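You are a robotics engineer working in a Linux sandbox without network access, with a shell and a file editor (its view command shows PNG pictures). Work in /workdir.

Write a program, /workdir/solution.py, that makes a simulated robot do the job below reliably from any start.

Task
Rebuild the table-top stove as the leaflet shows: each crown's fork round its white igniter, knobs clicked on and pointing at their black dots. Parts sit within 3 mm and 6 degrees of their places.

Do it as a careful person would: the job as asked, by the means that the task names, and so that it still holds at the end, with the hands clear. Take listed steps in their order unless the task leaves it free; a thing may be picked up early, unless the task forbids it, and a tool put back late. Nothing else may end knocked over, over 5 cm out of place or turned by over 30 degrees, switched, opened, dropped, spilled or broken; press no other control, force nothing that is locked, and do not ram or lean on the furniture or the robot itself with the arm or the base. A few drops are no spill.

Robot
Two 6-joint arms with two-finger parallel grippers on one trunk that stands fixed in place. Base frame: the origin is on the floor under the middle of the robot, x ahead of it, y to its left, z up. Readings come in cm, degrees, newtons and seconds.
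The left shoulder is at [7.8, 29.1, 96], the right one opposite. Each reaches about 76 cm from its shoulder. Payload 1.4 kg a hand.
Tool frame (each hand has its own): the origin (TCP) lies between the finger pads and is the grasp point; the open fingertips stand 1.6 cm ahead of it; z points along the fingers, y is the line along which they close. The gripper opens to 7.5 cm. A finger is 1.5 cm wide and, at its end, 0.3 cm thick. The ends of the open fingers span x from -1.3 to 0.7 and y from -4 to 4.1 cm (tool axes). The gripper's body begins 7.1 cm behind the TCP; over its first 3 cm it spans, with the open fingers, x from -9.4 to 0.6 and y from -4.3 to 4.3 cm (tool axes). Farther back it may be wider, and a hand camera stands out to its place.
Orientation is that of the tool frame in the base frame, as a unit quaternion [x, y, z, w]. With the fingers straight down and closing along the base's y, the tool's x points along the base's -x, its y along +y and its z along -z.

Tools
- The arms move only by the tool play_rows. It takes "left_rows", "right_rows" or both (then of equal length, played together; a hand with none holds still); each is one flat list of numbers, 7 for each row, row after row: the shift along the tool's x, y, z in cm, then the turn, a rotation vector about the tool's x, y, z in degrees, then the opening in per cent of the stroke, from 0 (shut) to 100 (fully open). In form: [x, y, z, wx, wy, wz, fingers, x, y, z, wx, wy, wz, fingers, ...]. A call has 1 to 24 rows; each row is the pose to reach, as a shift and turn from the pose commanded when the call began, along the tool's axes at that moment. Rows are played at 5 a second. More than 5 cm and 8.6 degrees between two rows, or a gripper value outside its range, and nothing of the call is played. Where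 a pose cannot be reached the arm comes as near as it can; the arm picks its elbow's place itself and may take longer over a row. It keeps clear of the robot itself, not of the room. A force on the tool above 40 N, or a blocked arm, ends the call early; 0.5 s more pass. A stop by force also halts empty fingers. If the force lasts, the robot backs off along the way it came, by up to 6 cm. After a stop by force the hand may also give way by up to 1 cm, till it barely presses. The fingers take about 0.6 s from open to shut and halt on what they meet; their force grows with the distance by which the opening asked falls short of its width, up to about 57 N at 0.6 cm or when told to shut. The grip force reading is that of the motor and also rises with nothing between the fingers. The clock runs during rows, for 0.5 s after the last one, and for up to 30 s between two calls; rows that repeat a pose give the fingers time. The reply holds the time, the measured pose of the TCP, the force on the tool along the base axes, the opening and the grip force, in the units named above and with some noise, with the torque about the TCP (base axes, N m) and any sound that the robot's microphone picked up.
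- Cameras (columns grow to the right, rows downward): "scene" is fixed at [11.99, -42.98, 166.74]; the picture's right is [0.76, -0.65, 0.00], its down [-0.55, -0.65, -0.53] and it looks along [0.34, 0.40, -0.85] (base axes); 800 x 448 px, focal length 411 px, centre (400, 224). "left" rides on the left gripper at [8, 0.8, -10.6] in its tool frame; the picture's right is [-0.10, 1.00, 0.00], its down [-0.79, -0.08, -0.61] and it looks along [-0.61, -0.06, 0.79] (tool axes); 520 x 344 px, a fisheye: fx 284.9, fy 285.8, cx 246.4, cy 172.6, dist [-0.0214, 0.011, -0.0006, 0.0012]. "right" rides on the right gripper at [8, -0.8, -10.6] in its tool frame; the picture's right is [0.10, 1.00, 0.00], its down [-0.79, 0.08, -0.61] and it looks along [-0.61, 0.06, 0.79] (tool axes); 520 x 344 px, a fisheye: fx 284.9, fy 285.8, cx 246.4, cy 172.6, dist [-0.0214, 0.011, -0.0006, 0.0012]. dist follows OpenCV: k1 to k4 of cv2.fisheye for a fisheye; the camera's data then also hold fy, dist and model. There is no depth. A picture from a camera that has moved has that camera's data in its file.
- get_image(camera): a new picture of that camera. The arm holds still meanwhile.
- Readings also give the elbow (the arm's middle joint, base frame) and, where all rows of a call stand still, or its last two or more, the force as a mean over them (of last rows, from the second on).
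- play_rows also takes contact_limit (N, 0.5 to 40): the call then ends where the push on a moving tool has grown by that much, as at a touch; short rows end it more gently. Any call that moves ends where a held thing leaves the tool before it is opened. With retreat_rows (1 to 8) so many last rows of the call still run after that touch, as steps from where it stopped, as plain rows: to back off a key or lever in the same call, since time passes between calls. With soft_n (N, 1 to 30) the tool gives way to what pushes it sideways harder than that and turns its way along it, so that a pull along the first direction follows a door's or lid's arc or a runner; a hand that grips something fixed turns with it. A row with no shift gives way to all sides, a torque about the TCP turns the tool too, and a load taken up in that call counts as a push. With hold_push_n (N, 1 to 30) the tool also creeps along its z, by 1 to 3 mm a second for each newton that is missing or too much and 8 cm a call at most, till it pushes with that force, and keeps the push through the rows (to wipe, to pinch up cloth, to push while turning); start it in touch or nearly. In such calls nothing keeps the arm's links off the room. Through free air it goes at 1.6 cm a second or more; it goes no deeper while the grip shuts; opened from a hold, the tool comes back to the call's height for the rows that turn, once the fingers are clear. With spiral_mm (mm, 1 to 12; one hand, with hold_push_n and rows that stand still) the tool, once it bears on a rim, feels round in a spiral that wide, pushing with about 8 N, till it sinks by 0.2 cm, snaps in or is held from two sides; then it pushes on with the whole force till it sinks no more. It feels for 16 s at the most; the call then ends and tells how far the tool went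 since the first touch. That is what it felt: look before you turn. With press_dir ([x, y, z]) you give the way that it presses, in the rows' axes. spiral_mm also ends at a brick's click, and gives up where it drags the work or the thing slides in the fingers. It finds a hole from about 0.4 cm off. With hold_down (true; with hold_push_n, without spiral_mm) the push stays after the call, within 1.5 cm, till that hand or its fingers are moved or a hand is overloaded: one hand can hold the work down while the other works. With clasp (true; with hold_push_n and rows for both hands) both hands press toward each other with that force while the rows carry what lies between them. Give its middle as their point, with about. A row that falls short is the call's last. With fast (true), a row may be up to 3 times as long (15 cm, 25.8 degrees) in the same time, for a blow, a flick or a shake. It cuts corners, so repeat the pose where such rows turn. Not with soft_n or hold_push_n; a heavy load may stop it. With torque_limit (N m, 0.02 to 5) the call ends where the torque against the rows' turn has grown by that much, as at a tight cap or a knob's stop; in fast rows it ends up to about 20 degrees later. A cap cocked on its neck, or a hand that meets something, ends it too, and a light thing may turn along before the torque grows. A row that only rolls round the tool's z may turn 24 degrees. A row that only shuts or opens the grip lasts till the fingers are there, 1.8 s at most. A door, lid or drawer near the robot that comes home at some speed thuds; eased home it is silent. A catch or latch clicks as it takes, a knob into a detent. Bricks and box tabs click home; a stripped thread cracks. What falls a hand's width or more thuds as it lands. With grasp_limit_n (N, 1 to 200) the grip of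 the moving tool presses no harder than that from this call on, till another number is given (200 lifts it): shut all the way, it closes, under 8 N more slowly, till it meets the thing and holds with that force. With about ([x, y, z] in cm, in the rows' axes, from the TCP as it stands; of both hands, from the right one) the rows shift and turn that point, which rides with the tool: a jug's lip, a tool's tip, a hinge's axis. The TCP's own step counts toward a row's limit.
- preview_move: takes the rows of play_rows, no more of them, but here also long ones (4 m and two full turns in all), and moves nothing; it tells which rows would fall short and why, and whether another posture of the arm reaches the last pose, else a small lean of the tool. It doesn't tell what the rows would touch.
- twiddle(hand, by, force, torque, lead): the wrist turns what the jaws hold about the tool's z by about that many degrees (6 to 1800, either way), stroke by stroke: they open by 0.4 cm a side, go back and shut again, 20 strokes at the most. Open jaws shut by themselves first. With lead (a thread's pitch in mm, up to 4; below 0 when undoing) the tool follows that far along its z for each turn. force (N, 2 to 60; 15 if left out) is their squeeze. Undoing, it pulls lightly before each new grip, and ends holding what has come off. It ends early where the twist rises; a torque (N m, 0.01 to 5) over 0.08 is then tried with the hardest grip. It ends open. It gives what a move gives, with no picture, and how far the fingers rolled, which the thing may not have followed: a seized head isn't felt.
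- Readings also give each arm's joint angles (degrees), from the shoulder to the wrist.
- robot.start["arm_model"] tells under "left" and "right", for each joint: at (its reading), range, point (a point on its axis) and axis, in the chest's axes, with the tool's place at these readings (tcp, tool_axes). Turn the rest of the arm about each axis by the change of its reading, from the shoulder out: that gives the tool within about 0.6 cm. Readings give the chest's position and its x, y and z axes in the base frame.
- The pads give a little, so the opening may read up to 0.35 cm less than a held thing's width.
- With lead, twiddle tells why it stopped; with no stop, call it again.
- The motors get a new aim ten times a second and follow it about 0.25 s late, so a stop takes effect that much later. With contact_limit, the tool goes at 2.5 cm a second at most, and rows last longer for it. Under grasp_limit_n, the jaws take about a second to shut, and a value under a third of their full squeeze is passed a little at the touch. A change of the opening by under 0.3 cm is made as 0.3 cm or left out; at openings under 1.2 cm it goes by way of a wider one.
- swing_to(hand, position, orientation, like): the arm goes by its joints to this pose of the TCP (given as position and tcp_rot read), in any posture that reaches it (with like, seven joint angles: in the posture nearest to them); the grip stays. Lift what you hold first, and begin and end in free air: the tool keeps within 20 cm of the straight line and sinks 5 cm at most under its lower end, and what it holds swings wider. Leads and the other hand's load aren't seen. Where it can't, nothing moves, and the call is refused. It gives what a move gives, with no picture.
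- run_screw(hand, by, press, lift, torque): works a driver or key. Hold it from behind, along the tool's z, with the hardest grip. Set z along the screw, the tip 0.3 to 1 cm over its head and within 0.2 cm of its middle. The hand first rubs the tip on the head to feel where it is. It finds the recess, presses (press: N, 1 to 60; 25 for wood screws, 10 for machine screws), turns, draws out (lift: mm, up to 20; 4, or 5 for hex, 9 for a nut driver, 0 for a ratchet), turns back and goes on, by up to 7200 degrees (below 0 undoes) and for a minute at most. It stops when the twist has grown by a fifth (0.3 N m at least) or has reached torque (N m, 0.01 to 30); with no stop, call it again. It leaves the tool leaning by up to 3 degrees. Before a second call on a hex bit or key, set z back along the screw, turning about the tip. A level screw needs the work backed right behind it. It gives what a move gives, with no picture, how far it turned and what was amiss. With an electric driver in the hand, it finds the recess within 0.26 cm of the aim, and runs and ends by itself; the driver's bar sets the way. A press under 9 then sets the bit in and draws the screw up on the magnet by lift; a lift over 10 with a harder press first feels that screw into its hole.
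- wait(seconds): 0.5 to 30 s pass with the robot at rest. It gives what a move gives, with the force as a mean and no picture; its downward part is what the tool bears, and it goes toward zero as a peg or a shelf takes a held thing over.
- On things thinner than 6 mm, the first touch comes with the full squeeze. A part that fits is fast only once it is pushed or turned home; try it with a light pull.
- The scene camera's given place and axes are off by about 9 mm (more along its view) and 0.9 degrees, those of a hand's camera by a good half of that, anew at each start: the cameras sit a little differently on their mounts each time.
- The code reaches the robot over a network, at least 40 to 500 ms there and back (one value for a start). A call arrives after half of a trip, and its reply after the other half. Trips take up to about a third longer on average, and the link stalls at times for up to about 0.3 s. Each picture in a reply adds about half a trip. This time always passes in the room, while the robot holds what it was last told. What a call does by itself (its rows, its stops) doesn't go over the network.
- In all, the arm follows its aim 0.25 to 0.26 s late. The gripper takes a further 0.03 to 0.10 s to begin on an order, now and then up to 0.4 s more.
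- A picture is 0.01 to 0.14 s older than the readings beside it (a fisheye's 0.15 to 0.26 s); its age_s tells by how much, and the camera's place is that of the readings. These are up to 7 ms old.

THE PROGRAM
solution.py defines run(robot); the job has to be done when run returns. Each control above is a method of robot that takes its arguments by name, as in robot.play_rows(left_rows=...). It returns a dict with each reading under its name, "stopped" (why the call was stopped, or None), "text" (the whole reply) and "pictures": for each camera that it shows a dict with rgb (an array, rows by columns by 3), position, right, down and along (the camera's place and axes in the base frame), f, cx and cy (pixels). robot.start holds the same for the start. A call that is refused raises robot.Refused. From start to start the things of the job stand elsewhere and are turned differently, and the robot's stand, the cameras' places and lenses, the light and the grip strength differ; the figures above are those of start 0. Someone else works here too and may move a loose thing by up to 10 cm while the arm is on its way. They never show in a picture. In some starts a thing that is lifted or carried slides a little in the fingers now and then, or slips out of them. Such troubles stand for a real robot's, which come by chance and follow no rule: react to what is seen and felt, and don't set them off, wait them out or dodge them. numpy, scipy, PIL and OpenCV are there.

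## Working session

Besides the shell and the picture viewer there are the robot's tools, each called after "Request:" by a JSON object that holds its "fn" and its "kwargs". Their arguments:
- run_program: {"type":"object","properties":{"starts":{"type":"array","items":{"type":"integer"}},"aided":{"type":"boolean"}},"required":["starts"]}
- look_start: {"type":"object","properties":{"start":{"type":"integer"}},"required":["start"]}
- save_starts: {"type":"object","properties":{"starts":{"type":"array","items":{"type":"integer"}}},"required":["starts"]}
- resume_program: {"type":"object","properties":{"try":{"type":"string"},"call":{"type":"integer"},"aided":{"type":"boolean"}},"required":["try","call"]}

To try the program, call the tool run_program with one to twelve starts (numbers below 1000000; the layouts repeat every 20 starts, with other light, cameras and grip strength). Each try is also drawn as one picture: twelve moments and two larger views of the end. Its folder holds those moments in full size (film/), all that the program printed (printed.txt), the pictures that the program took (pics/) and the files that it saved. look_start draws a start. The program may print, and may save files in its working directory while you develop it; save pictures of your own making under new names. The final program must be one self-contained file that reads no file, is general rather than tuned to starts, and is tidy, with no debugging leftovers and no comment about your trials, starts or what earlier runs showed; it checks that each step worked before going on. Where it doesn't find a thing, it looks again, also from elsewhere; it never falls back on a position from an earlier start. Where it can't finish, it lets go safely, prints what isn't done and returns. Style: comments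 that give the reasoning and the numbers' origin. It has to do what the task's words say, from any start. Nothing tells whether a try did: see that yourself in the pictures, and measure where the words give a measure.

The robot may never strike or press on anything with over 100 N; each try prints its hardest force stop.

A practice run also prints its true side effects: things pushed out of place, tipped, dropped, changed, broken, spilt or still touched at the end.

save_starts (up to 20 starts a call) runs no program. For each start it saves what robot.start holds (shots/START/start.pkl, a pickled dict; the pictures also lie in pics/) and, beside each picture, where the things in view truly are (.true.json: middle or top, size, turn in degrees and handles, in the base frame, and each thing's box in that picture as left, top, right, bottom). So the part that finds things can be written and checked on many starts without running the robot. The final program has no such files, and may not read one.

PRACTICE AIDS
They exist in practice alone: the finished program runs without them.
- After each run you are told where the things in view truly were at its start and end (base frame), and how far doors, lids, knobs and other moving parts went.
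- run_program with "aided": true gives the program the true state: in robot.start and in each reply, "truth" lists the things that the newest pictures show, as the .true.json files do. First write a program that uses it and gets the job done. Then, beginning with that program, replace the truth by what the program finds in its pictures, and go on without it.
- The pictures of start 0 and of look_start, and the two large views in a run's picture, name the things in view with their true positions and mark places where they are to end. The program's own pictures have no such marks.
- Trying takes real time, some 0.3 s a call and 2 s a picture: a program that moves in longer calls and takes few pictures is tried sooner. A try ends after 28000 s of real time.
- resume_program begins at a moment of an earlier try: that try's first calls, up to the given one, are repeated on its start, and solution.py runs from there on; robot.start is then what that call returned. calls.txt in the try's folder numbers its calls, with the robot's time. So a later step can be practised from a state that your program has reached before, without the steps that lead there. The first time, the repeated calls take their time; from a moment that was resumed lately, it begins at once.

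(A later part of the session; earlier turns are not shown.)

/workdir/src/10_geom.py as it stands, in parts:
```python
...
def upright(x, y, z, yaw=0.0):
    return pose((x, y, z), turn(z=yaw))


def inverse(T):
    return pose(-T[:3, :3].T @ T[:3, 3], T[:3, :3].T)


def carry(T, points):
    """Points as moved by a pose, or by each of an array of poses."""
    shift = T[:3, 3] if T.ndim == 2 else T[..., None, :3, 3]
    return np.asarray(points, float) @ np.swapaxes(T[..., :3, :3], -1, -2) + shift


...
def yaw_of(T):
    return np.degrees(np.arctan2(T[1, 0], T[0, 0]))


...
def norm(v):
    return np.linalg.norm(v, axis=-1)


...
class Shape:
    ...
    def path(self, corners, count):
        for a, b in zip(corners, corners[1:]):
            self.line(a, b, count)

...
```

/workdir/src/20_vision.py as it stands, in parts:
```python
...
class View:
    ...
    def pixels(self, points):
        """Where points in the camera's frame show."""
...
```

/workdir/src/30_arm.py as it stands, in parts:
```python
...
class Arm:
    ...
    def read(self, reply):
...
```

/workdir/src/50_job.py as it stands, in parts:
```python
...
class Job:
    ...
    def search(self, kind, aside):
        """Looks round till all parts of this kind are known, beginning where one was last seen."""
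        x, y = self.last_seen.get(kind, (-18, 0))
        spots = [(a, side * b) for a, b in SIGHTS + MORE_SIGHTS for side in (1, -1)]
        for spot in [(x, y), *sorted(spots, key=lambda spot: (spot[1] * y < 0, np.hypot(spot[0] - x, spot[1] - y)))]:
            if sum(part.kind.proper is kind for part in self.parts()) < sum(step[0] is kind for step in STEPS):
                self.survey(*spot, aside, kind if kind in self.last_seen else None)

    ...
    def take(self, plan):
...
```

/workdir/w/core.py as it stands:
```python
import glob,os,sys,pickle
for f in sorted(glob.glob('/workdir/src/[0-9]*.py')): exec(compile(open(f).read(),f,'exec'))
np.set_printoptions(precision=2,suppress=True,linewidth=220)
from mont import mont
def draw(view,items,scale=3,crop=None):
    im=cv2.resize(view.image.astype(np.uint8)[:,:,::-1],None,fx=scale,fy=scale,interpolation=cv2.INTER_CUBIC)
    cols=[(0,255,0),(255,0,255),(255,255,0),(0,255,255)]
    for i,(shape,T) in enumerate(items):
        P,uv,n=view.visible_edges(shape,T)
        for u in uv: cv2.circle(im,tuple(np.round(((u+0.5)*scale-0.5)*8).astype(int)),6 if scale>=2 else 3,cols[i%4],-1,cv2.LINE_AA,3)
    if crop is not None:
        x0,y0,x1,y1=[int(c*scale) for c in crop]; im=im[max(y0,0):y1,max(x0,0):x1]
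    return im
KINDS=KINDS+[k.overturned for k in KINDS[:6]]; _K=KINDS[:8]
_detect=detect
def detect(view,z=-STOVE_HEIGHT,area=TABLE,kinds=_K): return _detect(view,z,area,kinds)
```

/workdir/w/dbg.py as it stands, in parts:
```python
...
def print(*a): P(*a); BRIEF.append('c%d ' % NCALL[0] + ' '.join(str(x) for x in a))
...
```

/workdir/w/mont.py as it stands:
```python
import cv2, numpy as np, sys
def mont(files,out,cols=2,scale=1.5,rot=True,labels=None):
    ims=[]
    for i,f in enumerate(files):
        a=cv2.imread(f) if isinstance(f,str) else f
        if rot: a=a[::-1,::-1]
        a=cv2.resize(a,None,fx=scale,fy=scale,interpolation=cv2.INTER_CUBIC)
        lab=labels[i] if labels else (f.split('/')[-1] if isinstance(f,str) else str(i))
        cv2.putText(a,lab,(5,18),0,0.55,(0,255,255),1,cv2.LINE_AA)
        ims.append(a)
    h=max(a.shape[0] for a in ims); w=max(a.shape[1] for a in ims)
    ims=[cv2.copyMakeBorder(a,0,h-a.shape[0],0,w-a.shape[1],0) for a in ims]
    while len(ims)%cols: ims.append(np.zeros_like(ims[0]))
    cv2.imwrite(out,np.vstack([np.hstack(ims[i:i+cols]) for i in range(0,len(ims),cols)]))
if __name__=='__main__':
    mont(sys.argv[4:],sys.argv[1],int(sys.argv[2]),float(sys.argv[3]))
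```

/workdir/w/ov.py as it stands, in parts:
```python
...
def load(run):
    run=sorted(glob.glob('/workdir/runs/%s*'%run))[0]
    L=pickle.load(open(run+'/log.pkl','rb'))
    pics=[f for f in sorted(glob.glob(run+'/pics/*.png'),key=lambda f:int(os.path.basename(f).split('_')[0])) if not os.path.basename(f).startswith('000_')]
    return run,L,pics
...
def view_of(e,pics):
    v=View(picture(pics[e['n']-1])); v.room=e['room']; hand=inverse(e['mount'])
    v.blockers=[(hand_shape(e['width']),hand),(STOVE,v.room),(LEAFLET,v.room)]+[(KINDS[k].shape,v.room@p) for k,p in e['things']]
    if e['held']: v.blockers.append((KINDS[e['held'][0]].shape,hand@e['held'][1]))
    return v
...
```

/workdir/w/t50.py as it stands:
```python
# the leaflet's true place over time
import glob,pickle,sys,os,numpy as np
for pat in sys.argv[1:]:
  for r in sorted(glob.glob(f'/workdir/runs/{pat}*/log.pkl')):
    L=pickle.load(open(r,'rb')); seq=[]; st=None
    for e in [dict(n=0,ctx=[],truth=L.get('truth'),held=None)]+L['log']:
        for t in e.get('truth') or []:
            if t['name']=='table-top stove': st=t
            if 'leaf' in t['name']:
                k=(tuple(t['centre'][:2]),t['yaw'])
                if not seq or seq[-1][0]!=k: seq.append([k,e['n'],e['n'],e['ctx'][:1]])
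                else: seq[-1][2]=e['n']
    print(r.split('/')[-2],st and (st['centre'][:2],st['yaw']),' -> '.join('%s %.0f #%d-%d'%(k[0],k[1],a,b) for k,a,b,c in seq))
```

Request:
{"fn": "run_program", "kwargs": {"starts": [21,33,35,37,27,39,34,32,29,26], "aided": true}}

```text
start 21: the program ran to its end; ended at 874 s after 524 calls; force stops 0; side effects: none; picture: runs/029_start21/film.png
truly, at the start (base frame, cm): table-top stove middle [59.4, -7.3, 77.4], turned -89.0 degrees; large burner crown middle [42.5, 4.7, 74.8], turned -159.0 degrees; large burner disc middle [50.6, -34.6, 74.6], turned -106.0 degrees; pan support middle [68.3, 23.4, 76.1], turned 81.0 degrees; small burner crown middle [41.3, -13.0, 74.8], turned -21.0 degrees; small burner disc middle [59.2, -39.7, 74.6], turned -156.0 degrees; pan support middle [78.6, -38.4, 76.1], turned 13.0 degrees; medium burner crown middle [41.9, -4.9, 74.8], turned 89.0 degrees; medium burner disc middle [42.0, -35.7, 74.6], turned -15.0 degrees; pan support middle [47.3, 30.1, 76.1], turned 18.0 degrees; red stove knob middle [42.2, 14.9, 75.2], turned 57.0 degrees; red stove knob middle [41.1, -21.4, 75.2], turned -104.0 degrees; red stove knob middle [39.7, -28.4, 75.2], turned 61.0 degrees
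truly, at the end (base frame, cm): table-top stove middle [59.4, -7.3, 77.4], turned -89.0 degrees; large burner crown middle [61.5, 6.8, 80.2], turned -89.0 degrees; large burner disc middle [62.1, 6.9, 81.0], turned -106.0 degrees; pan support middle [62.5, -7.2, 80.9], turned 92.0 degrees; small burner crown middle [61.7, -7.2, 80.2], turned -89.0 degrees; small burner disc middle [62.4, -7.2, 81.0], turned -81.0 degrees; pan support middle [62.7, -21.1, 80.9], turned 91.0 degrees; medium burner crown middle [62.0, -21.2, 80.2], turned -89.0 degrees; medium burner disc middle [62.5, -21.2, 81.0], turned 29.0 degrees; pan support middle [62.1, 6.7, 80.9], turned 1.0 degrees; red stove knob middle [51.8, -7.4, 80.2], turned -92.0 degrees; red stove knob middle [51.5, 6.6, 80.2], turned -88.0 degrees; red stove knob middle [52.0, -21.4, 80.2], turned -89.0 degrees

calls 524 pics 121 robot time 874.3 real 1102

start 33: the program ran to its end; ended at 818 s after 543 calls; force stops 0; side effects: none; picture: runs/029_start33/film.png
truly, at the start (base frame, cm): table-top stove middle [56.1, 9.5, 77.4], turned -89.0 degrees; large burner crown middle [37.6, 17.5, 74.8], turned 95.0 degrees; large burner disc middle [59.6, -21.2, 74.6], turned -91.0 degrees; pan support middle [65.8, 44.6, 76.1], turned 178.0 degrees; small burner crown middle [36.7, 1.0, 74.8], turned -30.0 degrees; small burner disc middle [41.2, -26.8, 74.6], turned 142.0 degrees; pan support middle [77.7, -27.8, 76.1], turned 152.0 degrees; medium burner crown middle [38.9, 9.1, 74.8], turned -147.0 degrees; medium burner disc middle [36.0, -19.6, 74.6], turned -95.0 degrees; pan support middle [43.1, 42.4, 76.1], turned -118.0 degrees; red stove knob middle [38.6, 29.3, 75.2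], turned -83.0 degrees; red stove knob middle [36.7, -6.0, 75.2], turned -110.0 degrees; red stove knob middle [48.0, -19.9, 75.2], turned -63.0 degrees
truly, at the end (base frame, cm): table-top stove middle [56.1, 9.5, 77.4], turned -89.0 degrees; large burner crown middle [58.2, 23.6, 80.2], turned -89.0 degrees; large burner disc middle [58.7, 23.6, 81.0], turned -45.0 degrees; pan support middle [59.4, -4.4, 80.9], turned 91.0 degrees; small burner crown middle [58.4, 9.6, 80.2], turned -89.0 degrees; small burner disc middle [59.1, 9.6, 81.0], turned 157.0 degrees; pan support middle [59.0, 9.5, 80.9], turned -179.0 degrees; medium burner crown middle [58.8, -4.4, 80.2], turned -89.0 degrees; medium burner disc middle [59.3, -4.4, 81.0], turned -110.0 degrees; pan support middle [58.7, 23.5, 80.9], turned -178.0 degrees; red stove knob middle [48.2, 23.3, 80.2], turned -89.0 degrees; red stove knob middle [48.5, 9.3, 80.2], turned -89.0 degrees; red stove knob middle [48.8, -4.7, 80.2], turned -88.0 degrees
c86 medium crown does not lie as it was seen before. | c92 medium crown does not lie as it was seen before.
calls 543 pics 122 robot time 818.0 real 1009

start 35: the program ran to its end; ended at 820 s after 578 calls; force stops 0; side effects: none; picture: runs/029_start35/film.png
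truly, at the start (base frame, cm): table-top stove middle [60.0, -6.0, 77.4], turned -90.0 degrees; large burner crown middle [43.8, 5.2, 74.8], turned 167.0 degrees; large burner disc middle [51.9, -32.5, 74.6], turned -78.0 degrees; pan support middle [78.0, 25.3, 76.1], turned -79.0 degrees; small burner crown middle [44.5, -14.4, 74.8], turned -70.0 degrees; small burner disc middle [50.0, -43.0, 74.6], turned 108.0 degrees; pan support middle [64.9, -39.6, 76.1], turned -21.0 degrees; medium burner crown middle [40.7, -4.1, 74.8], turned 74.0 degrees; medium burner disc middle [42.5, -35.3, 74.6], turned 3.0 degrees; pan support middle [46.9, 30.8, 76.1], turned -120.0 degrees; red stove knob middle [41.5, 17.5, 75.2], turned -152.0 degrees; red stove knob middle [42.0, -21.0, 75.2], turned -110.0 degrees; red stove knob middle [43.5, -27.5, 75.2], turned -40.0 degrees
truly, at the end (base frame, cm): table-top stove middle [60.0, -6.0, 77.4], turned -90.0 degrees; large burner crown middle [62.3, 8.0, 80.2], turned -90.0 degrees; large burner disc middle [62.9, 8.0, 81.0], turned 13.0 degrees; pan support middle [62.9, -5.9, 80.9], turned -90.0 degrees; small burner crown middle [62.4, -5.9, 80.2], turned -89.0 degrees; small burner disc middle [63.0, -5.9, 81.0], turned 168.0 degrees; pan support middle [63.0, -20.0, 80.9], turned 0.0 degrees; medium burner crown middle [62.5, -20.0, 80.2], turned -90.0 degrees; medium burner disc middle [63.1, -20.0, 81.0], turned 33.0 degrees; pan support middle [62.9, 8.1, 80.9], turned -180.0 degrees; red stove knob middle [52.4, 8.0, 80.2], turned -90.0 degrees; red stove knob middle [52.4, -20.0, 80.2], turned -90.0 degrees; red stove knob middle [52.4, -6.0, 80.2], turned -90.0 degrees
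c526 knob does not lie as it was seen before.
calls 578 pics 129 robot time 820.0 real 989

start 37: the program ran to its end; ended at 1464 s after 882 calls; force stops 0; side effects: none; picture: runs/029_start37/film.png
truly, at the start (base frame, cm): table-top stove middle [55.4, 8.1, 77.4], turned -87.0 degrees; large burner crown middle [37.3, 18.2, 74.8], turned -157.0 degrees; large burner disc middle [63.5, -22.4, 74.6], turned 149.0 degrees; pan support middle [62.7, 41.4, 76.1], turned -71.0 degrees; small burner crown middle [38.3, 1.9, 74.8], turned 2.0 degrees; small burner disc middle [33.2, -24.9, 74.6], turned -138.0 degrees; pan support middle [78.9, -24.4, 76.1], turned 130.0 degrees; medium burner crown middle [38.2, 8.9, 74.8], turned 84.0 degrees; medium burner disc middle [48.7, -22.4, 74.6], turned 73.0 degrees; pan support middle [41.3, 40.1, 76.1], turned -59.0 degrees; red stove knob middle [34.3, 27.0, 75.2], turned 71.0 degrees; red stove knob middle [36.0, -5.6, 75.2], turned -112.0 degrees; red stove knob middle [36.0, -12.8, 75.2], turned -53.0 degrees
truly, at the end (base frame, cm): table-top stove middle [55.5, 8.1, 77.4], turned -87.0 degrees; large burner crown middle [57.1, 22.2, 80.2], turned -87.0 degrees; large burner disc middle [57.7, 22.3, 81.0], turned -166.0 degrees; pan support middle [59.2, -5.7, 80.9], turned -87.0 degrees; small burner crown middle [57.9, 8.2, 80.2], turned -87.0 degrees; small burner disc middle [58.6, 8.3, 81.0], turned -93.0 degrees; pan support middle [58.4, 8.2, 80.9], turned -177.0 degrees; medium burner crown middle [58.6, -5.8, 80.2], turned -87.0 degrees; medium burner disc middle [59.2, -5.7, 81.0], turned 72.0 degrees; pan support middle [57.7, 22.3, 80.9], turned -87.0 degrees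; red stove knob middle [37.1, 23.1, 75.2], turned -88.0 degrees; red stove knob middle [47.9, 7.6, 80.2], turned -87.0 degrees; red stove knob middle [67.9, 13.7, 75.7], turned -70.0 degrees
c136 small crown does not lie as it was seen before. | c533 STOP row 18 (left hand): held thing left tool; commande | c549 knob is not where it was. | c571 SOUND heard: pop | c597 knob is not seen in its seat. | c614 SOUND heard: pop | c646 knob is not seen in its seat. | c654 knob is not where it was. | c677 SOUND heard: pop | c677 STOP row 2 (left hand): held thing left tool; commanded | c686 knob is not where it was. | c695 knob is not where it was. | c706 knob is not where it was. | c717 knob is not where it was. | c739 SOUND heard: pop | c768 knob is not seen in its seat. | c801 SOUND heard: pop | c835 knob sits askew. | c855 SOUND heard: pop | c880 knob is not seen in its seat. | c882 
calls 882 pics 188 robot time 1464.0 real 1886

start 27: the program ran to its end; ended at 1057 s after 596 calls; force stops 0; side effects: none; picture: runs/029_start27/film.png
truly, at the start (base frame, cm): table-top stove middle [65.3, -3.5, 77.4], turned -89.0 degrees; large burner crown middle [46.8, 9.8, 74.8], turned 124.0 degrees; large burner disc middle [56.7, -31.5, 74.6], turned -124.0 degrees; pan support middle [67.1, 30.6, 76.1], turned -68.0 degrees; small burner crown middle [46.6, -8.7, 74.8], turned -175.0 degrees; small burner disc middle [45.5, -30.3, 74.6], turned -9.0 degrees; pan support middle [75.8, -33.8, 76.1], turned -5.0 degrees; medium burner crown middle [47.5, 0.2, 74.8], turned 95.0 degrees; medium burner disc middle [51.7, -41.8, 74.6], turned -132.0 degrees; pan support middle [49.1, 32.5, 76.1], turned 76.0 degrees; red stove knob middle [48.0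, 19.1, 75.2], turned -69.0 degrees; red stove knob middle [44.7, -15.2, 75.2], turned -104.0 degrees; red stove knob middle [49.9, -21.6, 75.2], turned -99.0 degrees
truly, at the end (base frame, cm): table-top stove middle [65.3, -3.5, 77.4], turned -89.0 degrees; large burner crown middle [67.4, 10.6, 80.2], turned -88.0 degrees; large burner disc middle [68.0, 10.6, 81.0], turned -94.0 degrees; pan support middle [68.0, 10.6, 80.9], turned -88.0 degrees; small burner crown middle [67.7, -3.4, 80.2], turned -89.0 degrees; small burner disc middle [68.4, -3.4, 81.0], turned 6.0 degrees; pan support middle [68.6, -17.5, 80.9], turned 1.0 degrees; medium burner crown middle [68.1, -17.4, 80.2], turned -89.0 degrees; medium burner disc middle [68.7, -17.3, 81.0], turned -87.0 degrees; pan support middle [68.4, -3.4, 80.9], turned 2.0 degrees; red stove knob middle [57.4, 10.3, 80.2], turned -89.0 degrees; red stove knob middle [57.7, -3.7, 80.2], turned -87.0 degrees; red stove knob middle [58.1, -17.7, 80.2], turned -88.0 degrees
c106 STOP row 5 (left hand): held thing left tool; commanded | c373 STOP row 5 (right hand): held thing left tool; commande
calls 596 pics 135 robot time 1056.4 real 1252

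start 39: the program ran to its end; ended at 763 s after 514 calls; force stops 0; side effects: none; picture: runs/029_start39/film.png
truly, at the start (base frame, cm): table-top stove middle [60.0, 2.7, 77.4], turned -92.0 degrees; large burner crown middle [42.6, 13.6, 74.8], turned -160.0 degrees; large burner disc middle [47.2, -24.0, 74.6], turned -91.0 degrees; pan support middle [73.9, 35.0, 76.1], turned -143.0 degrees; small burner crown middle [40.6, -3.8, 74.8], turned -128.0 degrees; small burner disc middle [58.3, -25.8, 74.6], turned 122.0 degrees; pan support middle [73.5, -30.3, 76.1], turned -41.0 degrees; medium burner crown middle [40.2, 4.8, 74.8], turned 80.0 degrees; medium burner disc middle [43.4, -33.6, 74.6], turned -92.0 degrees; pan support middle [53.5, 35.6, 76.1], turned -85.0 degrees; red stove knob middle [44.3, 22.5, 75.2], turned -12.0 degrees; red stove knob middle [40.8, -12.3, 75.2], turned -139.0 degrees; red stove knob middle [39.5, -25.6, 75.2], turned -93.0 degrees
truly, at the end (base frame, cm): table-top stove middle [60.0, 2.7, 77.4], turned -92.0 degrees; large burner crown middle [62.8, 16.6, 80.2], turned -92.0 degrees; large burner disc middle [63.4, 16.6, 81.0], turned -106.0 degrees; pan support middle [63.0, 2.6, 80.9], turned 178.0 degrees; small burner crown middle [62.3, 2.6, 80.2], turned -93.0 degrees; small burner disc middle [62.9, 2.6, 81.0], turned 137.0 degrees; pan support middle [62.4, -11.4, 80.9], turned -2.0 degrees; medium burner crown middle [61.9, -11.4, 80.2], turned -92.0 degrees; medium burner disc middle [62.4, -11.4, 81.0], turned -47.0 degrees; pan support middle [63.3, 16.7, 80.9], turned 178.0 degrees; red stove knob middle [52.8, 17.0, 80.2], turned -92.0 degrees; red stove knob middle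 [52.4, 3.0, 80.2], turned -93.0 degrees; red stove knob middle [51.9, -11.0, 80.2], turned -91.0 degrees
c66 medium crown does not lie as it was seen before.
calls 514 pics 119 robot time 762.6 real 961

start 34: the program ran to its end; ended at 789 s after 577 calls; force stops 0; side effects: none; picture: runs/029_start34/film.png
truly, at the start (base frame, cm): table-top stove middle [59.4, 4.9, 77.4], turned -91.0 degrees; large burner crown middle [42.1, 13.7, 74.8], turned 114.0 degrees; large burner disc middle [57.3, -33.0, 74.6], turned -126.0 degrees; pan support middle [72.6, 36.7, 76.1], turned -23.0 degrees; small burner crown middle [43.0, -3.2, 74.8], turned -32.0 degrees; small burner disc middle [47.0, -27.4, 74.6], turned 114.0 degrees; pan support middle [72.6, -29.8, 76.1], turned 101.0 degrees; medium burner crown middle [40.5, 4.9, 74.8], turned 99.0 degrees; medium burner disc middle [39.1, -28.0, 74.6], turned -119.0 degrees; pan support middle [51.3, 35.8, 76.1], turned -169.0 degrees; red stove knob middle [43.2, 24.4, 75.2], turned -75.0 degrees; red stove knob middle [42.0, -11.0, 75.2], turned -113.0 degrees; red stove knob middle [41.4, -19.2, 75.2], turned -33.0 degrees
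truly, at the end (base frame, cm): table-top stove middle [59.4, 4.9, 77.4], turned -91.0 degrees; large burner crown middle [62.0, 18.8, 80.2], turned -91.0 degrees; large burner disc middle [62.7, 18.8, 81.0], turned -65.0 degrees; pan support middle [62.3, 4.8, 80.9], turned -91.0 degrees; small burner crown middle [61.8, 4.9, 80.2], turned -91.0 degrees; small burner disc middle [62.5, 4.9, 81.0], turned 129.0 degrees; pan support middle [62.1, -9.2, 80.9], turned 179.0 degrees; medium burner crown middle [61.5, -9.2, 80.2], turned -91.0 degrees; medium burner disc middle [62.1, -9.2, 81.0], turned -88.0 degrees; pan support middle [62.6, 18.9, 80.9], turned 89.0 degrees; red stove knob middle [52.0, 19.0, 80.2], turned -91.0 degrees; red stove knob middle [51.8, 5.0, 80.2], turned -92.0 degrees; red stove knob middle [51.6, -9.0, 80.2], turned -91.0 degrees
c94 medium crown does not lie as it was seen before. | c99 medium crown does not lie as it was seen before.
calls 577 pics 129 robot time 789.3 real 986

start 32: the program ran to its end; ended at 830 s after 562 calls; force stops 0; side effects: none; picture: runs/029_start32/film.png
truly, at the start (base frame, cm): table-top stove middle [65.0, 4.0, 77.4], turned -90.0 degrees; large burner crown middle [46.5, 15.0, 74.8], turned -25.0 degrees; large burner disc middle [47.6, -25.4, 74.6], turned -8.0 degrees; pan support middle [70.6, 36.0, 76.1], turned 142.0 degrees; small burner crown middle [49.0, -2.6, 74.8], turned -41.0 degrees; small burner disc middle [42.5, -33.7, 74.6], turned 23.0 degrees; pan support middle [70.4, -28.0, 76.1], turned -44.0 degrees; medium burner crown middle [48.6, 5.6, 74.8], turned 97.0 degrees; medium burner disc middle [50.8, -37.7, 74.6], turned 79.0 degrees; pan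 support middle [51.7, 36.6, 76.1], turned 126.0 degrees; red stove knob middle [48.8, 23.6, 75.2], turned 43.0 degrees; red stove knob middle [49.6, -10.6, 75.2], turned -121.0 degrees; red stove knob middle [45.8, -17.8, 75.2], turned -43.0 degrees
truly, at the end (base frame, cm): table-top stove middle [65.0, 4.0, 77.4], turned -90.0 degrees; large burner crown middle [67.4, 18.0, 80.2], turned -91.0 degrees; large burner disc middle [68.0, 18.0, 81.0], turned 37.0 degrees; pan support middle [67.9, 18.1, 80.9], turned 90.0 degrees; small burner crown middle [67.4, 4.0, 80.2], turned -89.0 degrees; small burner disc middle [68.1, 4.0, 81.0], turned 24.0 degrees; pan support middle [68.0, -9.9, 80.9], turned 0.0 degrees; medium burner crown middle [67.4, -9.9, 80.2], turned -89.0 degrees; medium burner disc middle [68.0, -9.9, 81.0], turned 109.0 degrees; pan support middle [67.9, 4.1, 80.9], turned 91.0 degrees; red stove knob middle [57.4, 18.0, 80.2], turned -90.0 degrees; red stove knob middle [57.4, 4.0, 80.2], turned -90.0 degrees; red stove knob middle [57.4, -10.0, 80.2], turned -90.0 degrees

calls 562 pics 126 robot time 830.3 real 1014

start 29: the program ran to its end; ended at 940 s after 531 calls; force stops 0; side effects: none; picture: runs/029_start29/film.png
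truly, at the start (base frame, cm): table-top stove middle [66.1, -12.0, 77.4], turned -91.0 degrees; large burner crown middle [47.2, -1.1, 74.8], turned -155.0 degrees; large burner disc middle [55.0, -41.5, 74.6], turned -66.0 degrees; pan support middle [71.1, 22.5, 76.1], turned -103.0 degrees; small burner crown middle [49.7, -21.7, 74.8], turned 139.0 degrees; small burner disc middle [56.2, -49.8, 74.6], turned 8.0 degrees; pan support middle [72.4, -44.5, 76.1], turned -21.0 degrees; medium burner crown middle [47.9, -11.2, 74.8], turned 178.0 degrees; medium burner disc middle [42.3, -47.3, 74.6], turned 69.0 degrees; pan support middle [51.8, 20.1, 76.1], turned -51.0 degrees; red stove knob middle [49.1, 7.4, 75.2], turned -51.0 degrees; red stove knob middle [42.2, -29.3, 75.2], turned 75.0 degrees; red stove knob middle [49.1, -33.4, 75.2], turned -47.0 degrees
truly, at the end (base frame, cm): table-top stove middle [66.1, -12.0, 77.4], turned -91.0 degrees; large burner crown middle [69.1, 1.4, 80.2], turned -21.0 degrees; large burner disc middle [55.0, -41.5, 74.6], turned -66.0 degrees; pan support middle [71.1, 22.5, 76.1], turned -103.0 degrees; small burner crown middle [68.5, -12.0, 80.2], turned -90.0 degrees; small burner disc middle [69.2, -12.0, 81.0], turned 68.0 degrees; pan support middle [69.0, -25.9, 80.9], turned -1.0 degrees; medium burner crown middle [68.4, -26.0, 80.2], turned -91.0 degrees; medium burner disc middle [69.0, -26.0, 81.0], turned 115.0 degrees; pan support middle [69.2, -11.9, 80.9], turned -90.0 degrees; red stove knob middle [58.7, 2.1, 80.2], turned -94.0 degrees; red stove knob middle [58.5, -11.9, 80.2], turned -89.0 degrees; red stove knob middle [58.3, -25.9, 80.2], turned -91.0 degrees
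c35 large crown does not lie as it was seen before. | c112 large crown sits askew. | c531 Not done: the large crown of the large burner. | c531 Not done: the large disc of the large burner. | c531 Not done: the pan support of the large burner.
calls 531 pics 118 robot time 939.9 real 1102

start 26: the program ran to its end; ended at 891 s after 534 calls; force stops 0; side effects: none; picture: runs/029_start26/film.png
truly, at the start (base frame, cm): table-top stove middle [56.3, -0.7, 77.4], turned -91.0 degrees; large burner crown middle [39.3, 8.0, 74.8], turned 156.0 degrees; large burner disc middle [52.7, -31.6, 74.6], turned -58.0 degrees; pan support middle [66.4, 32.5, 76.1], turned -89.0 degrees; small burner crown middle [33.3, -7.5, 74.8], turned 150.0 degrees; small burner disc middle [35.3, -32.2, 74.6], turned 123.0 degrees; pan support middle [69.6, -33.0, 76.1], turned 37.0 degrees; medium burner crown middle [37.8, -0.7, 74.8], turned 90.0 degrees; medium burner disc middle [42.7, -37.6, 74.6], turned -102.0 degrees; pan support middle [45.4, 34.5, 76.1], turned -177.0 degrees; red stove knob middle [37.7, 19.0, 75.2], turned 77.0 degrees; red stove knob middle [41.6, -6.4, 75.2], turned 179.0 degrees; red stove knob middle [35.1, -25.1, 75.2], turned 163.0 degrees
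truly, at the end (base frame, cm): table-top stove middle [56.3, -0.7, 77.4], turned -91.0 degrees; large burner crown middle [58.8, 13.3, 80.2], turned -91.0 degrees; large burner disc middle [59.5, 13.3, 81.0], turned -28.0 degrees; pan support middle [59.2, -0.7, 80.9], turned -90.0 degrees; small burner crown middle [58.7, -0.7, 80.2], turned -91.0 degrees; small burner disc middle [59.2, -0.7, 81.0], turned 123.0 degrees; pan support middle [59.2, -14.8, 80.9], turned 89.0 degrees; medium burner crown middle [58.6, -14.7, 80.2], turned -91.0 degrees; medium burner disc middle [59.2, -14.7, 81.0], turned -57.0 degrees; pan support middle [59.4, 13.3, 80.9], turned 90.0 degrees; red stove knob middle [48.8, 13.4, 80.2], turned -91.0 degrees; red stove knob middle [48.7, -0.6, 80.2], turned -88.0 degrees; red stove knob middle [48.6, -14.6, 80.2], turned -90.0 degrees
c331 pan support does not lie as it was seen before.
calls 534 pics 121 robot time 890.8 real 1064
```

```bash
cd /workdir && (cd w && python t50.py 029 | cut -c1-150); grep -v -E 'press|push_in|let_go' runs/029_start29/log.txt | sed -n '18,78p' | cut -c1-165
```

```text
029_start21 ([59.4, -7.3], -89.0) (84.1, -7.8) -90 #5-121
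029_start26 ([56.3, -0.7], -91.0) (79.4, -1.0) -90 #2-121
029_start27 ([65.3, -3.5], -89.0) (89.4, -1.0) -90 #2-135
029_start29 ([66.1, -12.0], -91.0) (89.4, -12.4) -90 #2-118
029_start32 ([65.0, 4.0], -90.0) (89.4, 4.0) -90 #5-126
029_start33 ([56.1, 9.5], -89.0) (79.4, 9.0) -90 #2-122
029_start34 ([59.4, 4.9], -91.0) (82.9, 3.9) -90 #2-129
029_start35 ([60.0, -6.0], -90.0) (83.2, -8.2) -88 #2-129
029_start37 ([55.5, 8.1], -87.0) (79.4, 9.0) -90 #2-188
029_start39 ([60.0, 2.7], -92.0) (84.4, 4.0) -90 #5-119
  survey c19 [-19   6]
    #7 c22 fix 0.65/868 d1.22
    loose 11 k(-17,-22) k(-17,19) sc(-17,-10) lc(-19,10) mc(-18,-0) ps(7,-32) ps(-15,32) ld(-11,-30) k(-24,-18) sd(-9,-38) md(-23,-36)
  survey c22 [-21  31]
    #8 c25 fix 0.69/494 d0.50
    loose 11 k(-17,-22) k(-17,19) sc(-17,-10) lc(-19,10) mc(-18,-0) ps(7,-32) ps(-15,32) ld(-11,-30) k(-24,-18) sd(-9,-38) md(-23,-36)
  survey c25 [-8 35]
    #9 c28 fix 0.75/710 d0.24
    loose 12 k(-17,-22) k(-17,19) sc(-17,-10) lc(-19,10) mc(-18,-0) ps(7,-32) ps(-15,32) ld(-11,-30) k(-24,-18) sd(-9,-38) md(-23,-36) ps(5,34)
  survey c28 [ 8 33]
    #10 c31 fix 0.77/325 d0.18
    loose 12 k(-17,-22) k(-17,19) sc(-17,-10) lc(-19,10) mc(-18,-0) ps(7,-32) ps(-15,32) ld(-11,-30) k(-24,-18) sd(-9,-38) md(-23,-36) ps(5,34)
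TAKE large crown right [-18.8   10.13  -4.73] tilt 14 head -34 cost 38.5 [-18.8   10.13] c31
  #11 c35 fix 0.76/257 d0.28
  loose 12 k(-17,-22) k(-17,19) sc(-17,-10) mc(-18,-0) ps(7,-32) ps(-15,32) ld(-11,-30) k(-24,-18) sd(-9,-38) md(-23,-36) ps(5,34) lc(-20,15)
clear_hand c35 
  Setback: the large crown does not lie as it was seen before.
explore c37 
TAKE large crown left [-20.24  14.71  -4.74] tilt 10 head -94 cost 40.8 [-20.  12.] c37
  #12 c41 fix 0.71/397 d0.35
  loose 12 k(-17,-22) k(-17,19) sc(-17,-11) mc(-18,-0) ps(7,-32) ps(-15,32) ld(-11,-30) k(-24,-18) sd(-9,-38) md(-23,-36) ps(5,34) lc(-20,15)
  close [-20.21  14.72  -4.71] -133.6 miss [ 0.21  0.14 -4.57]
  #13 c44 fix 0.71/269 d0.20
  close [-20.19  14.76  -4.73] -133.6 miss [ 0.34  0.05 -0.09]
  #14 c50 fix 0.71/269 d0.05
  close [-20.2   14.74  -4.71] -133.6 miss [ 0.09 -0.02  0.22]
  #15 c54 fix 0.70/289 d0.07
  close [-20.21  14.71  -4.73] -133.6 miss [-0.01 -0.05 -0.08]
set_down c56 
  #16 c60 fix 0.71/339 d0.28 load 0.52  [-0.  -0.  -0.1  0.1  0.3  0.2] at [-20.31  12.2   -0.18] lean 0.5 yaw -0.4 w 5.38
  loose 11 k(-17,-22) k(-17,19) sc(-17,-11) mc(-18,-0) ps(7,-32) ps(-15,32) ld(-11,-30) k(-24,-18) sd(-9,-38) md(-23,-36) ps(5,34)
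  lower c60 
explore c66 
TAKE large crown left [-20.13  11.94  -4.75] tilt 56 head -14 cost 33.6 final c66
  #17 c69 fix 0.64/627 d0.39
  loose 12 k(-17,-22) k(-17,19) sc(-17,-11) mc(-18,-0) ps(7,-32) ps(-15,32) ld(-11,-30) k(-24,-18) sd(-9,-38) md(-23,-36) ps(5,34) lc(-20,12)
  close [-20.12  11.89  -4.86] -0.8 miss [ 0.61 -0.41 -4.42]
  #18 c72 fix NO 0.65/40 d0.43 marks 0.54/491 d0.20
  close [-20.14  11.99  -4.88] 3.5 miss [-0.09  0.11 -0.42]
  #19 c76 fix NO 0.70/45 d0.19 marks 0.54/546 d0.32
  close [-20.18  11.83  -4.89] 5.8 miss [-0.1  -0.1  -0.12]
seat c78 
  #20 c81 fix 0.68/568 d0.11 load 0.47  [ 0.  -0.   0.  -0.3 -0.5 -0.3] at [ 2.83 14.1   4.13] lean 1.7 yaw -0.2 w 5.51
  #21 c87 fix 0.66/556 d0.18 load 0.51  [ 0.  -0.   0.  -0.5 -1.1  0.1] at [ 2.78 14.11  2.41] lean 0.5 yaw -0.6 w 5.51
  #22 c93 fix 0.63/550 d0.05 load 0.48  [ 0.  -0.   0.  -0.3 -0.9 -0.3] at [ 2.75 14.    2.21] lean 0.2 yaw 0.2 w 5.51
  #23 c99 fix 0.66/559 d0.23 load 0.50  [ 0.  -0.   0.  -0.3 -0.7  0.3] at [ 2.7  13.82  2.05] lean 0.2 yaw -0.9 w 5.51
  #24 c103 fix 0.68/504 d0.10 load 0.47  [-0.  -0.  -0.  -0.   0.5 -0.6] at [ 2.92 14.12  1.69] lean 1.3 yaw 1.2 w 5.51
    #25 c107 fix 0.64/439 d0.07 load 0.49  [ 0.   0.  -0.  -0.1  0.  -1.4] at [ 3.1  13.92  0.6 ] lean 0.1 yaw 0.7 w 5.51
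  #26 c112 fix 0.61/506 d0.28
  SITS large crown 0.82 [ 0.06  0.02  0.2  71.18]
clear_hand c112 
  Setback: the large crown sits askew.
explore c114 
survey c114 [ 3. 14. 35.]
  #27 c117 fix 0.71/603 d0.13
  loose 12 k(-17,-22) k(-17,19) sc(-17,-11) mc(-18,-0) ps(7,-32) ps(-15,32) ld(-11,-30) k(-24,-18) sd(-9,-38) md(-23,-36) ps(5,34) lc(3,14^)
explore c117 
survey c117 [  3.  14. -35.]
  #28 c120 fix 0.62/737 d0.42
  loose 12 k(-17,-22) k(-17,19) sc(-17,-11) mc(-18,-0) ps(7,-32) ps(-15,32) ld(-11,-30) k(-24,-18) sd(-9,-38) md(-23,-36) ps(5,34) lc(3,14^)
explore c120 
```

```bash
cd /workdir && grep -v -E 'press|push_in|let_go|click' runs/029_start37/log.txt | awk '/TAKE knob/{f=1} f' | sed -n '1,75p' | cut -c1-165
```

```text
TAKE knob left [-20.19 -12.62  -4.78] tilt 10 head -24 cost 1.7 final c432
  #100 c435 fix 0.72/135 d0.17
  loose 3 k(-20,-13) k(-21,-20) k(-20,20)
  close [-20.29 -12.63  -4.69] -24.8 miss [ 0.11 -0.17 -3.78]
  #101 c438 fix NO 0.73/107 d0.15 marks 0.77/132 d0.07
  close [-20.29 -12.63  -4.7 ] -24.8 miss [ 0.05 -0.09 -0.3 ]
  #102 c441 fix NO 0.73/104 d0.12 marks 0.77/129 d0.03
  close [-20.29 -12.63  -4.7 ] -24.6 miss [ 0.03 -0.04  0.02]
seat c443 
  #103 c446 fix 0.78/244 d0.20 load 0.71  [ 0.  -0.  -0.  -0.  -0.2  0.1] at [-7.62 13.83  4.81] lean 0.8 yaw -0.3 w 3.39
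  #104 c452 fix 0.84/185 d0.04 load 0.74  [ 0.  -0.  -0.   0.  -0.1  0.2] at [-7.84 14.11  1.34] lean 0.1 yaw 0.1 w 3.39
  #105 c458 fix 0.81/194 d0.03 load 0.75  [ 0.  -0.   0.   0.  -0.5  0.2] at [-7.64 14.14  1.71] lean 0.3 yaw -0.3 w 3.39
  #106 c464 fix 0.83/189 d0.02 load 0.74  [ 0.  -0.   0.   0.  -0.4  0.2] at [-7.66 14.09  1.72] lean 0.0 yaw 0.3 w 3.39
    #107 c468 fix 0.85/174 d0.07 load 0.73  [ 0.  -0.  -0.  -0.  -0.1  0.4] at [-7.64 14.03  0.32] lean 0.5 yaw -0.5 w 3.39
    SOUND heard: snap
  #108 c477 fix 0.64/268 d0.02
  SITS knob 0.82 [ 0.04  0.01  0.28 -0.77]
explore c477 
TAKE knob right [-20.6  -19.87  -4.7 ] tilt 10 head 33 cost 1.6 final c477
  #109 c481 fix NO 0.55/42 d0.21 marks 0.74/93 d0.20
  loose 2 k(-21,-20) k(-20,20)
  close [-20.59 -19.87  -4.74] 33.9 miss [ 0.07 -0.07 -4.43]
  #110 c484 fix NO 0.98/4 d0.03 marks 0.84/93 d0.15
  close [-20.59 -19.87  -4.74] 34.2 miss [ 0.16 -0.06 -0.17]
  #111 c490 fix NO 0.96/4 d0.02 marks 0.83/93 d0.07
  close [-20.59 -19.87  -4.75] 34.1 miss [-0.01  0.02  0.05]
seat c492 
  #112 c495 fix 0.73/275 d0.14 load 0.76  [ 0.   0.   0.   0.  -0.2  0.1] at [ -7.83 -14.06   4.17] lean 0.5 yaw 0.1 w 3.39
  #113 c501 fix 0.76/204 d0.08 load 0.73  [ 0.   0.   0.   0.  -0.1  0.1] at [ -7.81 -14.24   1.4 ] lean 0.2 yaw -0.3 w 3.39
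  #114 c507 fix 0.76/213 d0.07 load 0.75  [ 0.   0.   0.  -0.  -0.3  0.3] at [ -7.7  -14.06   1.82] lean 0.3 yaw -0.2 w 3.39
    #115 c511 fix 0.76/191 d0.06 load 0.73  [ 0.   0.  -0.   0.   0.1  0.1] at [ -7.64 -14.04   0.31] lean 0.7 yaw 0.3 w 3.39
    SOUND heard: snap
  #116 c520 fix 0.61/332 d0.16
  SITS knob 0.87 [ 0.06 -0.02  0.15  0.79]
explore c520 
TAKE knob left [-20.12  19.99  -4.73] tilt 0 head 23 cost 2.9 final c520
  #117 c524 fix NO 0.84/37 d0.19 marks 0.84/93 d0.19
  loose 1 k(-20,20)
  close [-20.12  19.99  -4.73] 158.6 miss [ 0.24 -0.1  -4.44]
  #118 c527 fix NO 0.95/10 d0.10 marks 0.77/93 d0.11
  close [-20.13  19.99  -4.73] 159.0 miss [ 0.2   0.04 -0.12]
  #119 c530 fix NO 0.93/13 d0.12 marks 0.81/93 d0.08
  close [-20.13  19.99  -4.73] 159.1 miss [-0.09  0.1  -0.02]
seat c532 
  STOP row 18 (left hand): held thing left tool; commanded pose is now measured one
clear_hand c533 
  Setback: the left arm did not get there: stopped in row 18 (left hand): the held thing left the tool; the commanded pose is now the measured one.
explore c535 
survey c535 [-17.  16.   0.]
  #120 c539 fix 0.65/116 d0.13
  loose 1 k(-8,14^)
TAKE knob left [-7.95 14.1   0.52] tilt 14 head -15 cost 4.1 final c539
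  #121 c542 fix 0.78/274 d0.06
  loose 1 k(-8,14^)
  close [-7.72 14.04  0.25] -0.7 miss [ 0.27 -0.21 -4.58]
  #122 c545 fix 0.81/191 d0.14
  close [-7.72 14.03  0.22] -0.8 miss [ 0.26 -0.21 -0.13]
  #123 c549 fix 0.84/211 d0.04
clear_hand c549 
  Setback: the knob is not where it was.
explore c551 
survey c551 [-8. 14.  0.]
  #124 c554 fix 0.77/298 d0.05
  loose 2 k(-8,-13^) k(-8,14^)
TAKE knob left [-7.75 14.07  0.47] tilt 10 head 0 cost 4.4 final c554
  #125 c557 fix 0.79/233 d0.09
  loose 2 k(-8,-13^) k(-8,14^)
  close [-7.71 14.01  0.27] -0.5 miss [ 0.25 -0.06 -4.56]
  #126 c560 fix 0.83/173 d0.04
  close [-7.71 14.01  0.23] -0.9 miss [ 0.04 -0.04 -0.27]
  #127 c563 fix 0.82/170 d0.05
  close [-7.71 14.01  0.22] -0.9 miss [ 0.1  -0.09 -0.02]
  SOUND heard: pop
seat c572 
  #128 c575 fix 0.73/255 d0.21 load 0.76  [ 0.  -0.1  0.  -0.1 -0.4 -0. ] at [-7.53  0.23  4.05] lean 0.5 yaw 0.1 w 3.39
```

```bash
cd /workdir/w && cat > crop.py <<'EOF'
# crop.py RUN x y z half n1 n2 ...  -> a.png (raw crops round a point in the stove frame)
from ov import *
def crops(specs,cols=3,size=400):
    rows=[]
    for r,n,pt,half in specs:
        run,L,pics=load(r); e=[e for e in L['log'] if e['n']==n][-1]; v=view_of(e,pics); c=carry(v.room,pt); u=v.pixels(c); h=half*285/norm(c)
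        M=np.array([[1,0,0],[0,1,0]],float)*(-size/2/h); M[:,2]=size/2+u*size/2/h
        im=cv2.warpAffine(v.image.astype(np.uint8)[:,:,::-1].copy(),M,(size,int(size)),flags=cv2.INTER_CUBIC)[size//10:-size//10].copy(); cv2.putText(im,'%s #%d'%(r[4:],n),(5,18),0,0.55,(0,255,255),2); rows.append(im)
    while len(rows)%cols: rows.append(0*rows[0])
    cv2.imwrite('a.png',np.vstack([np.hstack(rows[i:i+cols]) for i in range(0,len(rows),cols)]))
EOF
python - <<'EOF'
from crop import *
crops([('029_start29',11,(-20.2,14.7,-4),6),('029_start29',12,(-20.2,14.7,-4),6),('029_start29',17,(-20.1,11.9,-4),6),('029_start29',20,(2.8,14.1,5),6),('029_start37',120,(-17.5,16,-3.5),6),('029_start37',124,(-17.5,16,-3.5),6)])
run,L,pics=load('029_start29')
for e in L['log'][9:17]: print(e['n'],[(t['centre'],t['yaw'],t['tilt']) for t in e['truth'] if 'large burner crown' in t['name']],[round(yaw_of(p)) for k,p in e.get('found',[]) if k==0])
run,L,pics=load('029_start37')
for e in L['log']:
    if e['n'] in (119,120,124): print(e['n'],[(t['centre'],t['yaw'],t['tilt']) for t in e['truth'] if 'knob' in t['name']])
EOF
```

```text
10 [([47.2, -1.1, 74.8], -155.0, 0)] [-64]
11 [([45.8, 3.5, 74.8], -148.0, 0)] [-124]
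12 [([45.8, 3.5, 74.8], -148.0, 0)] [-134]
13 [([45.8, 3.5, 74.8], -148.0, 0)] [-134]
14 [([45.8, 3.5, 74.8], -148.0, 0)] [-134]
15 [([45.8, 3.5, 74.8], -148.0, 0)] [-134]
16 [([45.9, -0.1, 79.3], -15.0, 1)] []
17 [([46.1, -0.3, 74.8], -15.0, 0)] [-1]
119 [([34.3, 27.0, 75.2], 71.0, 0), ([47.1, 21.7, 80.2], -88.0, 0), ([48.6, -6.3, 80.2], -86.0, 0)]
120 [([37.1, 23.1, 75.2], -88.0, 180), ([47.1, 21.7, 80.2], -88.0, 0), ([48.6, -6.3, 80.2], -86.0, 0)]
124 [([37.1, 23.1, 75.2], -88.0, 180), ([47.1, 21.7, 80.2], -88.0, 0), ([48.6, -6.3, 80.2], -86.0, 0)]
```

View /workdir/w/a.png

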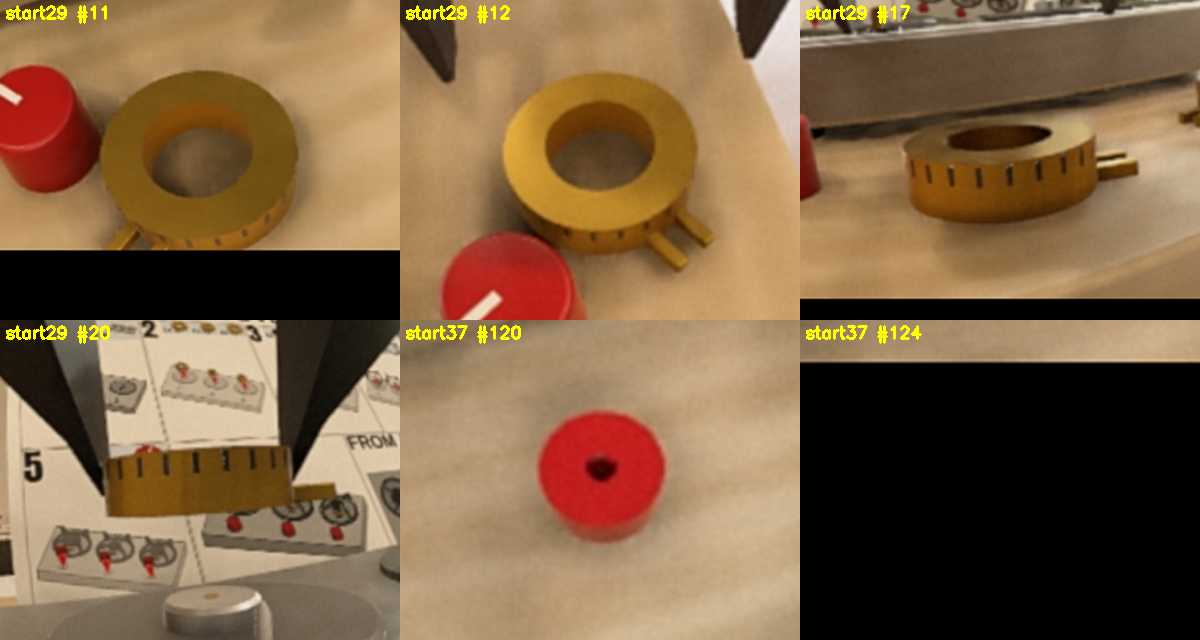

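```bash
cd /workdir/w && cat > t77.py <<'EOF'
from core import *
import re
for r in sorted(glob.glob('/workdir/runs/0[12]*')):
    if not os.path.exists(r+'/log.txt') or not os.path.exists(r+'/log.pkl'): continue
    lines=open(r+'/log.txt').read().split('\n'); L=None; take=None
    for i,l in enumerate(lines):
        if l.startswith('TAKE'): take=l
        if 'STOP' in l and 'left' in l and 'tool' in l or 'no longer in the grip' in l:
            L=L or pickle.load(open(r+'/log.pkl','rb'))
            m=[re.search(r'c(\d+)',x) for x in lines[i:i+3] if 'clear_hand' in x] or [re.search(r'c(\d+)',x) for x in lines[i-2:i] if 'clear_hand' in x]
            if not m or not take: continue
            c=int(m[0].group(1)); name=re.match(r'TAKE (.*?) (left|right)',take).group(1); c0=int(take.split(' c')[-1])
            before=[x for x in L['calls'] if x['call']<c][-1]; after=[x for x in L['calls'] if x['call']>=c][:1]
            word=name.split()[-1]; size=name.split()[-2] if word in('crown','disc') else ''
            landed=None
            for e in L['log']:
                if e['call']>c and e.get('truth') and not landed:
                    st=[t for x in L['log'] for t in x.get('truth') or [] if t['name']=='table-top stove'][0]; W=inverse(upright(*st['centre'][:2],78.75,st['yaw']+90))
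                    ts=[(carry(W,t['centre']).round(1),t['tilt']) for t in e['truth'] if word in t['name'] and size in t['name']]
                    if after: ts=[t for t in ts if norm(t[0][:2]-after[0]['tool'][:2,3])<25 and (size or not 1.2<t[0][2]<2.4 or t[1]>3)]
                    if ts: landed=min(ts,key=lambda t:norm(t[0][:2]-after[0]['tool'][:2,3])) if after else ts[0]
            print(r.split('/')[-1],name,re.search(r'row \d+',l).group(0) if 'row' in l else '-',before['ctx'],'from',before['tool'][:3,3].round(),'at',after and (after[0]['tool'][:3,3]).round(),'->',landed)
EOF
python t77.py 2>&1 | cut -c1-200
```

```text
013_start1 medium disc row 6 ['take'] from [-18. -28.   2.] at [ -4. -23.   6.] -> (array([ -4.7, -24.2,  -4.2]), 180)
013_start10 large disc row 6 ['take'] from [-12. -37.  -3.] at [-12. -37.   1.] -> (array([-11.4, -37.4,  -4.2]), 0)
013_start10 small disc row 6 ['clear_hand'] from [-19. -34.   1.] at [-18. -35.  -2.] -> (array([-18.6, -36.1,  -4.2]), 0)
013_start12 large crown row 1 ['take'] from [-19.  11.   2.] at [-19.  11.   2.] -> (array([-19.7,  10.8,  -4. ]), 0)
013_start14 large disc row 17 ['take'] from [ -1. -38.   1.] at [-17.  -8.   2.] -> (array([-15.9,  -9. ,  -4.2]), 0)
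013_start14 small disc row 6 ['take'] from [-13. -33.  -3.] at [-12. -33.   2.] -> (array([-11.3, -32.5,  -4.2]), 0)
013_start14 pan support row 4 ['clear_hand'] from [-12.  26.   6.] at [-11.  26.   4.] -> (array([-8.8, 29. , -2.7]), 0)
013_start15 medium crown row 7 ['take'] from [-20.   2.  -3.] at [-20.   2.   2.] -> (array([-19.1,   2. ,  -4. ]), 0)
013_start15 large disc row 3 ['take'] from [-16.  -5.   1.] at [-14.  -4.   7.] -> (array([-15.9,  -5.6,  -4.2]), 0)
013_start4 small disc row 7 ['take'] from [ -0. -36.  -3.] at [  0. -36.   2.] -> (array([  0.2, -36.1,  -4.2]), 0)
013_start6 large crown row 7 ['take'] from [-17.   8.  -2.] at [-17.   8.   2.] -> (array([-17.2,   8.7,  -4. ]), 0)
013_start6 pan support row 7 ['take'] from [ -1. -32.  -0.] at [  0. -32.   4.] -> (array([  3.7, -32.4,  -2.7]), 0)
013_start6 pan support row 9 ['take'] from [ -1. -31.  -1.] at [  0. -31.   5.] -> (array([  3.8, -32.1,  -2.7]), 0)
013_start8 small disc row 6 ['take'] from [ -4. -36.  -3.] at [ -4. -36.   2.] -> (array([ -3.5, -36.1,  -4.2]), 0)
013_start8 pan support row 8 ['take'] from [  1. -30.  -0.] at [  3. -30.   5.] -> (array([  6.1, -31.7,  -2.7]), 0)
016_start1 small crown row 7 ['take'] from [-18.  -6.  -3.] at [-18.  -5.   2.] -> (array([-18. ,  -5.6,  -4. ]), 0)
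016_start12 large disc row 4 ['take'] from [-17.  -4.   2.] at [-12.  -2.   7.] -> (array([-14. ,  -2.6,  -4.2]), 0)
016_start13 large crown row 7 ['take'] from [-19.   8.  -3.] at [-19.   8.   2.] -> (array([-18.5,   7.7,  -4. ]), 0)
016_start16 medium disc row 6 ['take'] from [ -9. -28.  -3.] at [ -9. -28.   1.] -> (array([ -8.8, -27.7,  -4.2]), 0)
016_start16 medium disc row 7 ['take'] from [-15. -30.   2.] at [ -1. -21.   6.] -> (array([ -4. , -26.7,  -4.2]), 0)
016_start4 small crown row 7 ['take'] from [-17.  -9.  -3.] at [-16.  -9.   2.] -> (array([-16.7,  -9.2,  -4. ]), 0)
016_start8 medium disc row 6 ['take'] from [-21. -36.   2.] at [ -9. -31.   5.] -> (array([-12. , -38.4,  -4.2]), 180)
019_start7 small crown row 14 ['tip_over'] from [-38.  24.   3.] at [-38.  24.   3.] -> None
023_start10 large crown row 5 ['take'] from [-18.  13.  -3.] at [-17.  12.   2.] -> (array([-18.5,  12.5,  -4. ]), 0)
023_start4 large disc row 5 ['take'] from [-10. -28.  -3.] at [ -9. -28.   2.] -> (array([ -9.8, -28.3,  -4.2]), 0)
029_start27 medium crown row 5 ['take'] from [-18.   4.  -3.] at [-18.   4.   3.] -> (array([-17.4,   4. ,  -4. ]), 0)
029_start27 pan support row 5 ['take'] from [  5. -34.  -1.] at [  6. -34.   6.] -> (array([  9.4, -31.7,  -2.7]), 0)
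029_start37 knob row 18 ['take'] from [-20.  20.   2.] at [-17.  15.   5.] -> (array([-17.5,  15.9,  -3.5]), 180)
029_start37 knob row 2 ['take'] from [-8. 14.  3.] at [ 0. 12. 14.] -> (array([12.8,  4.9, -3. ]), 97)
```

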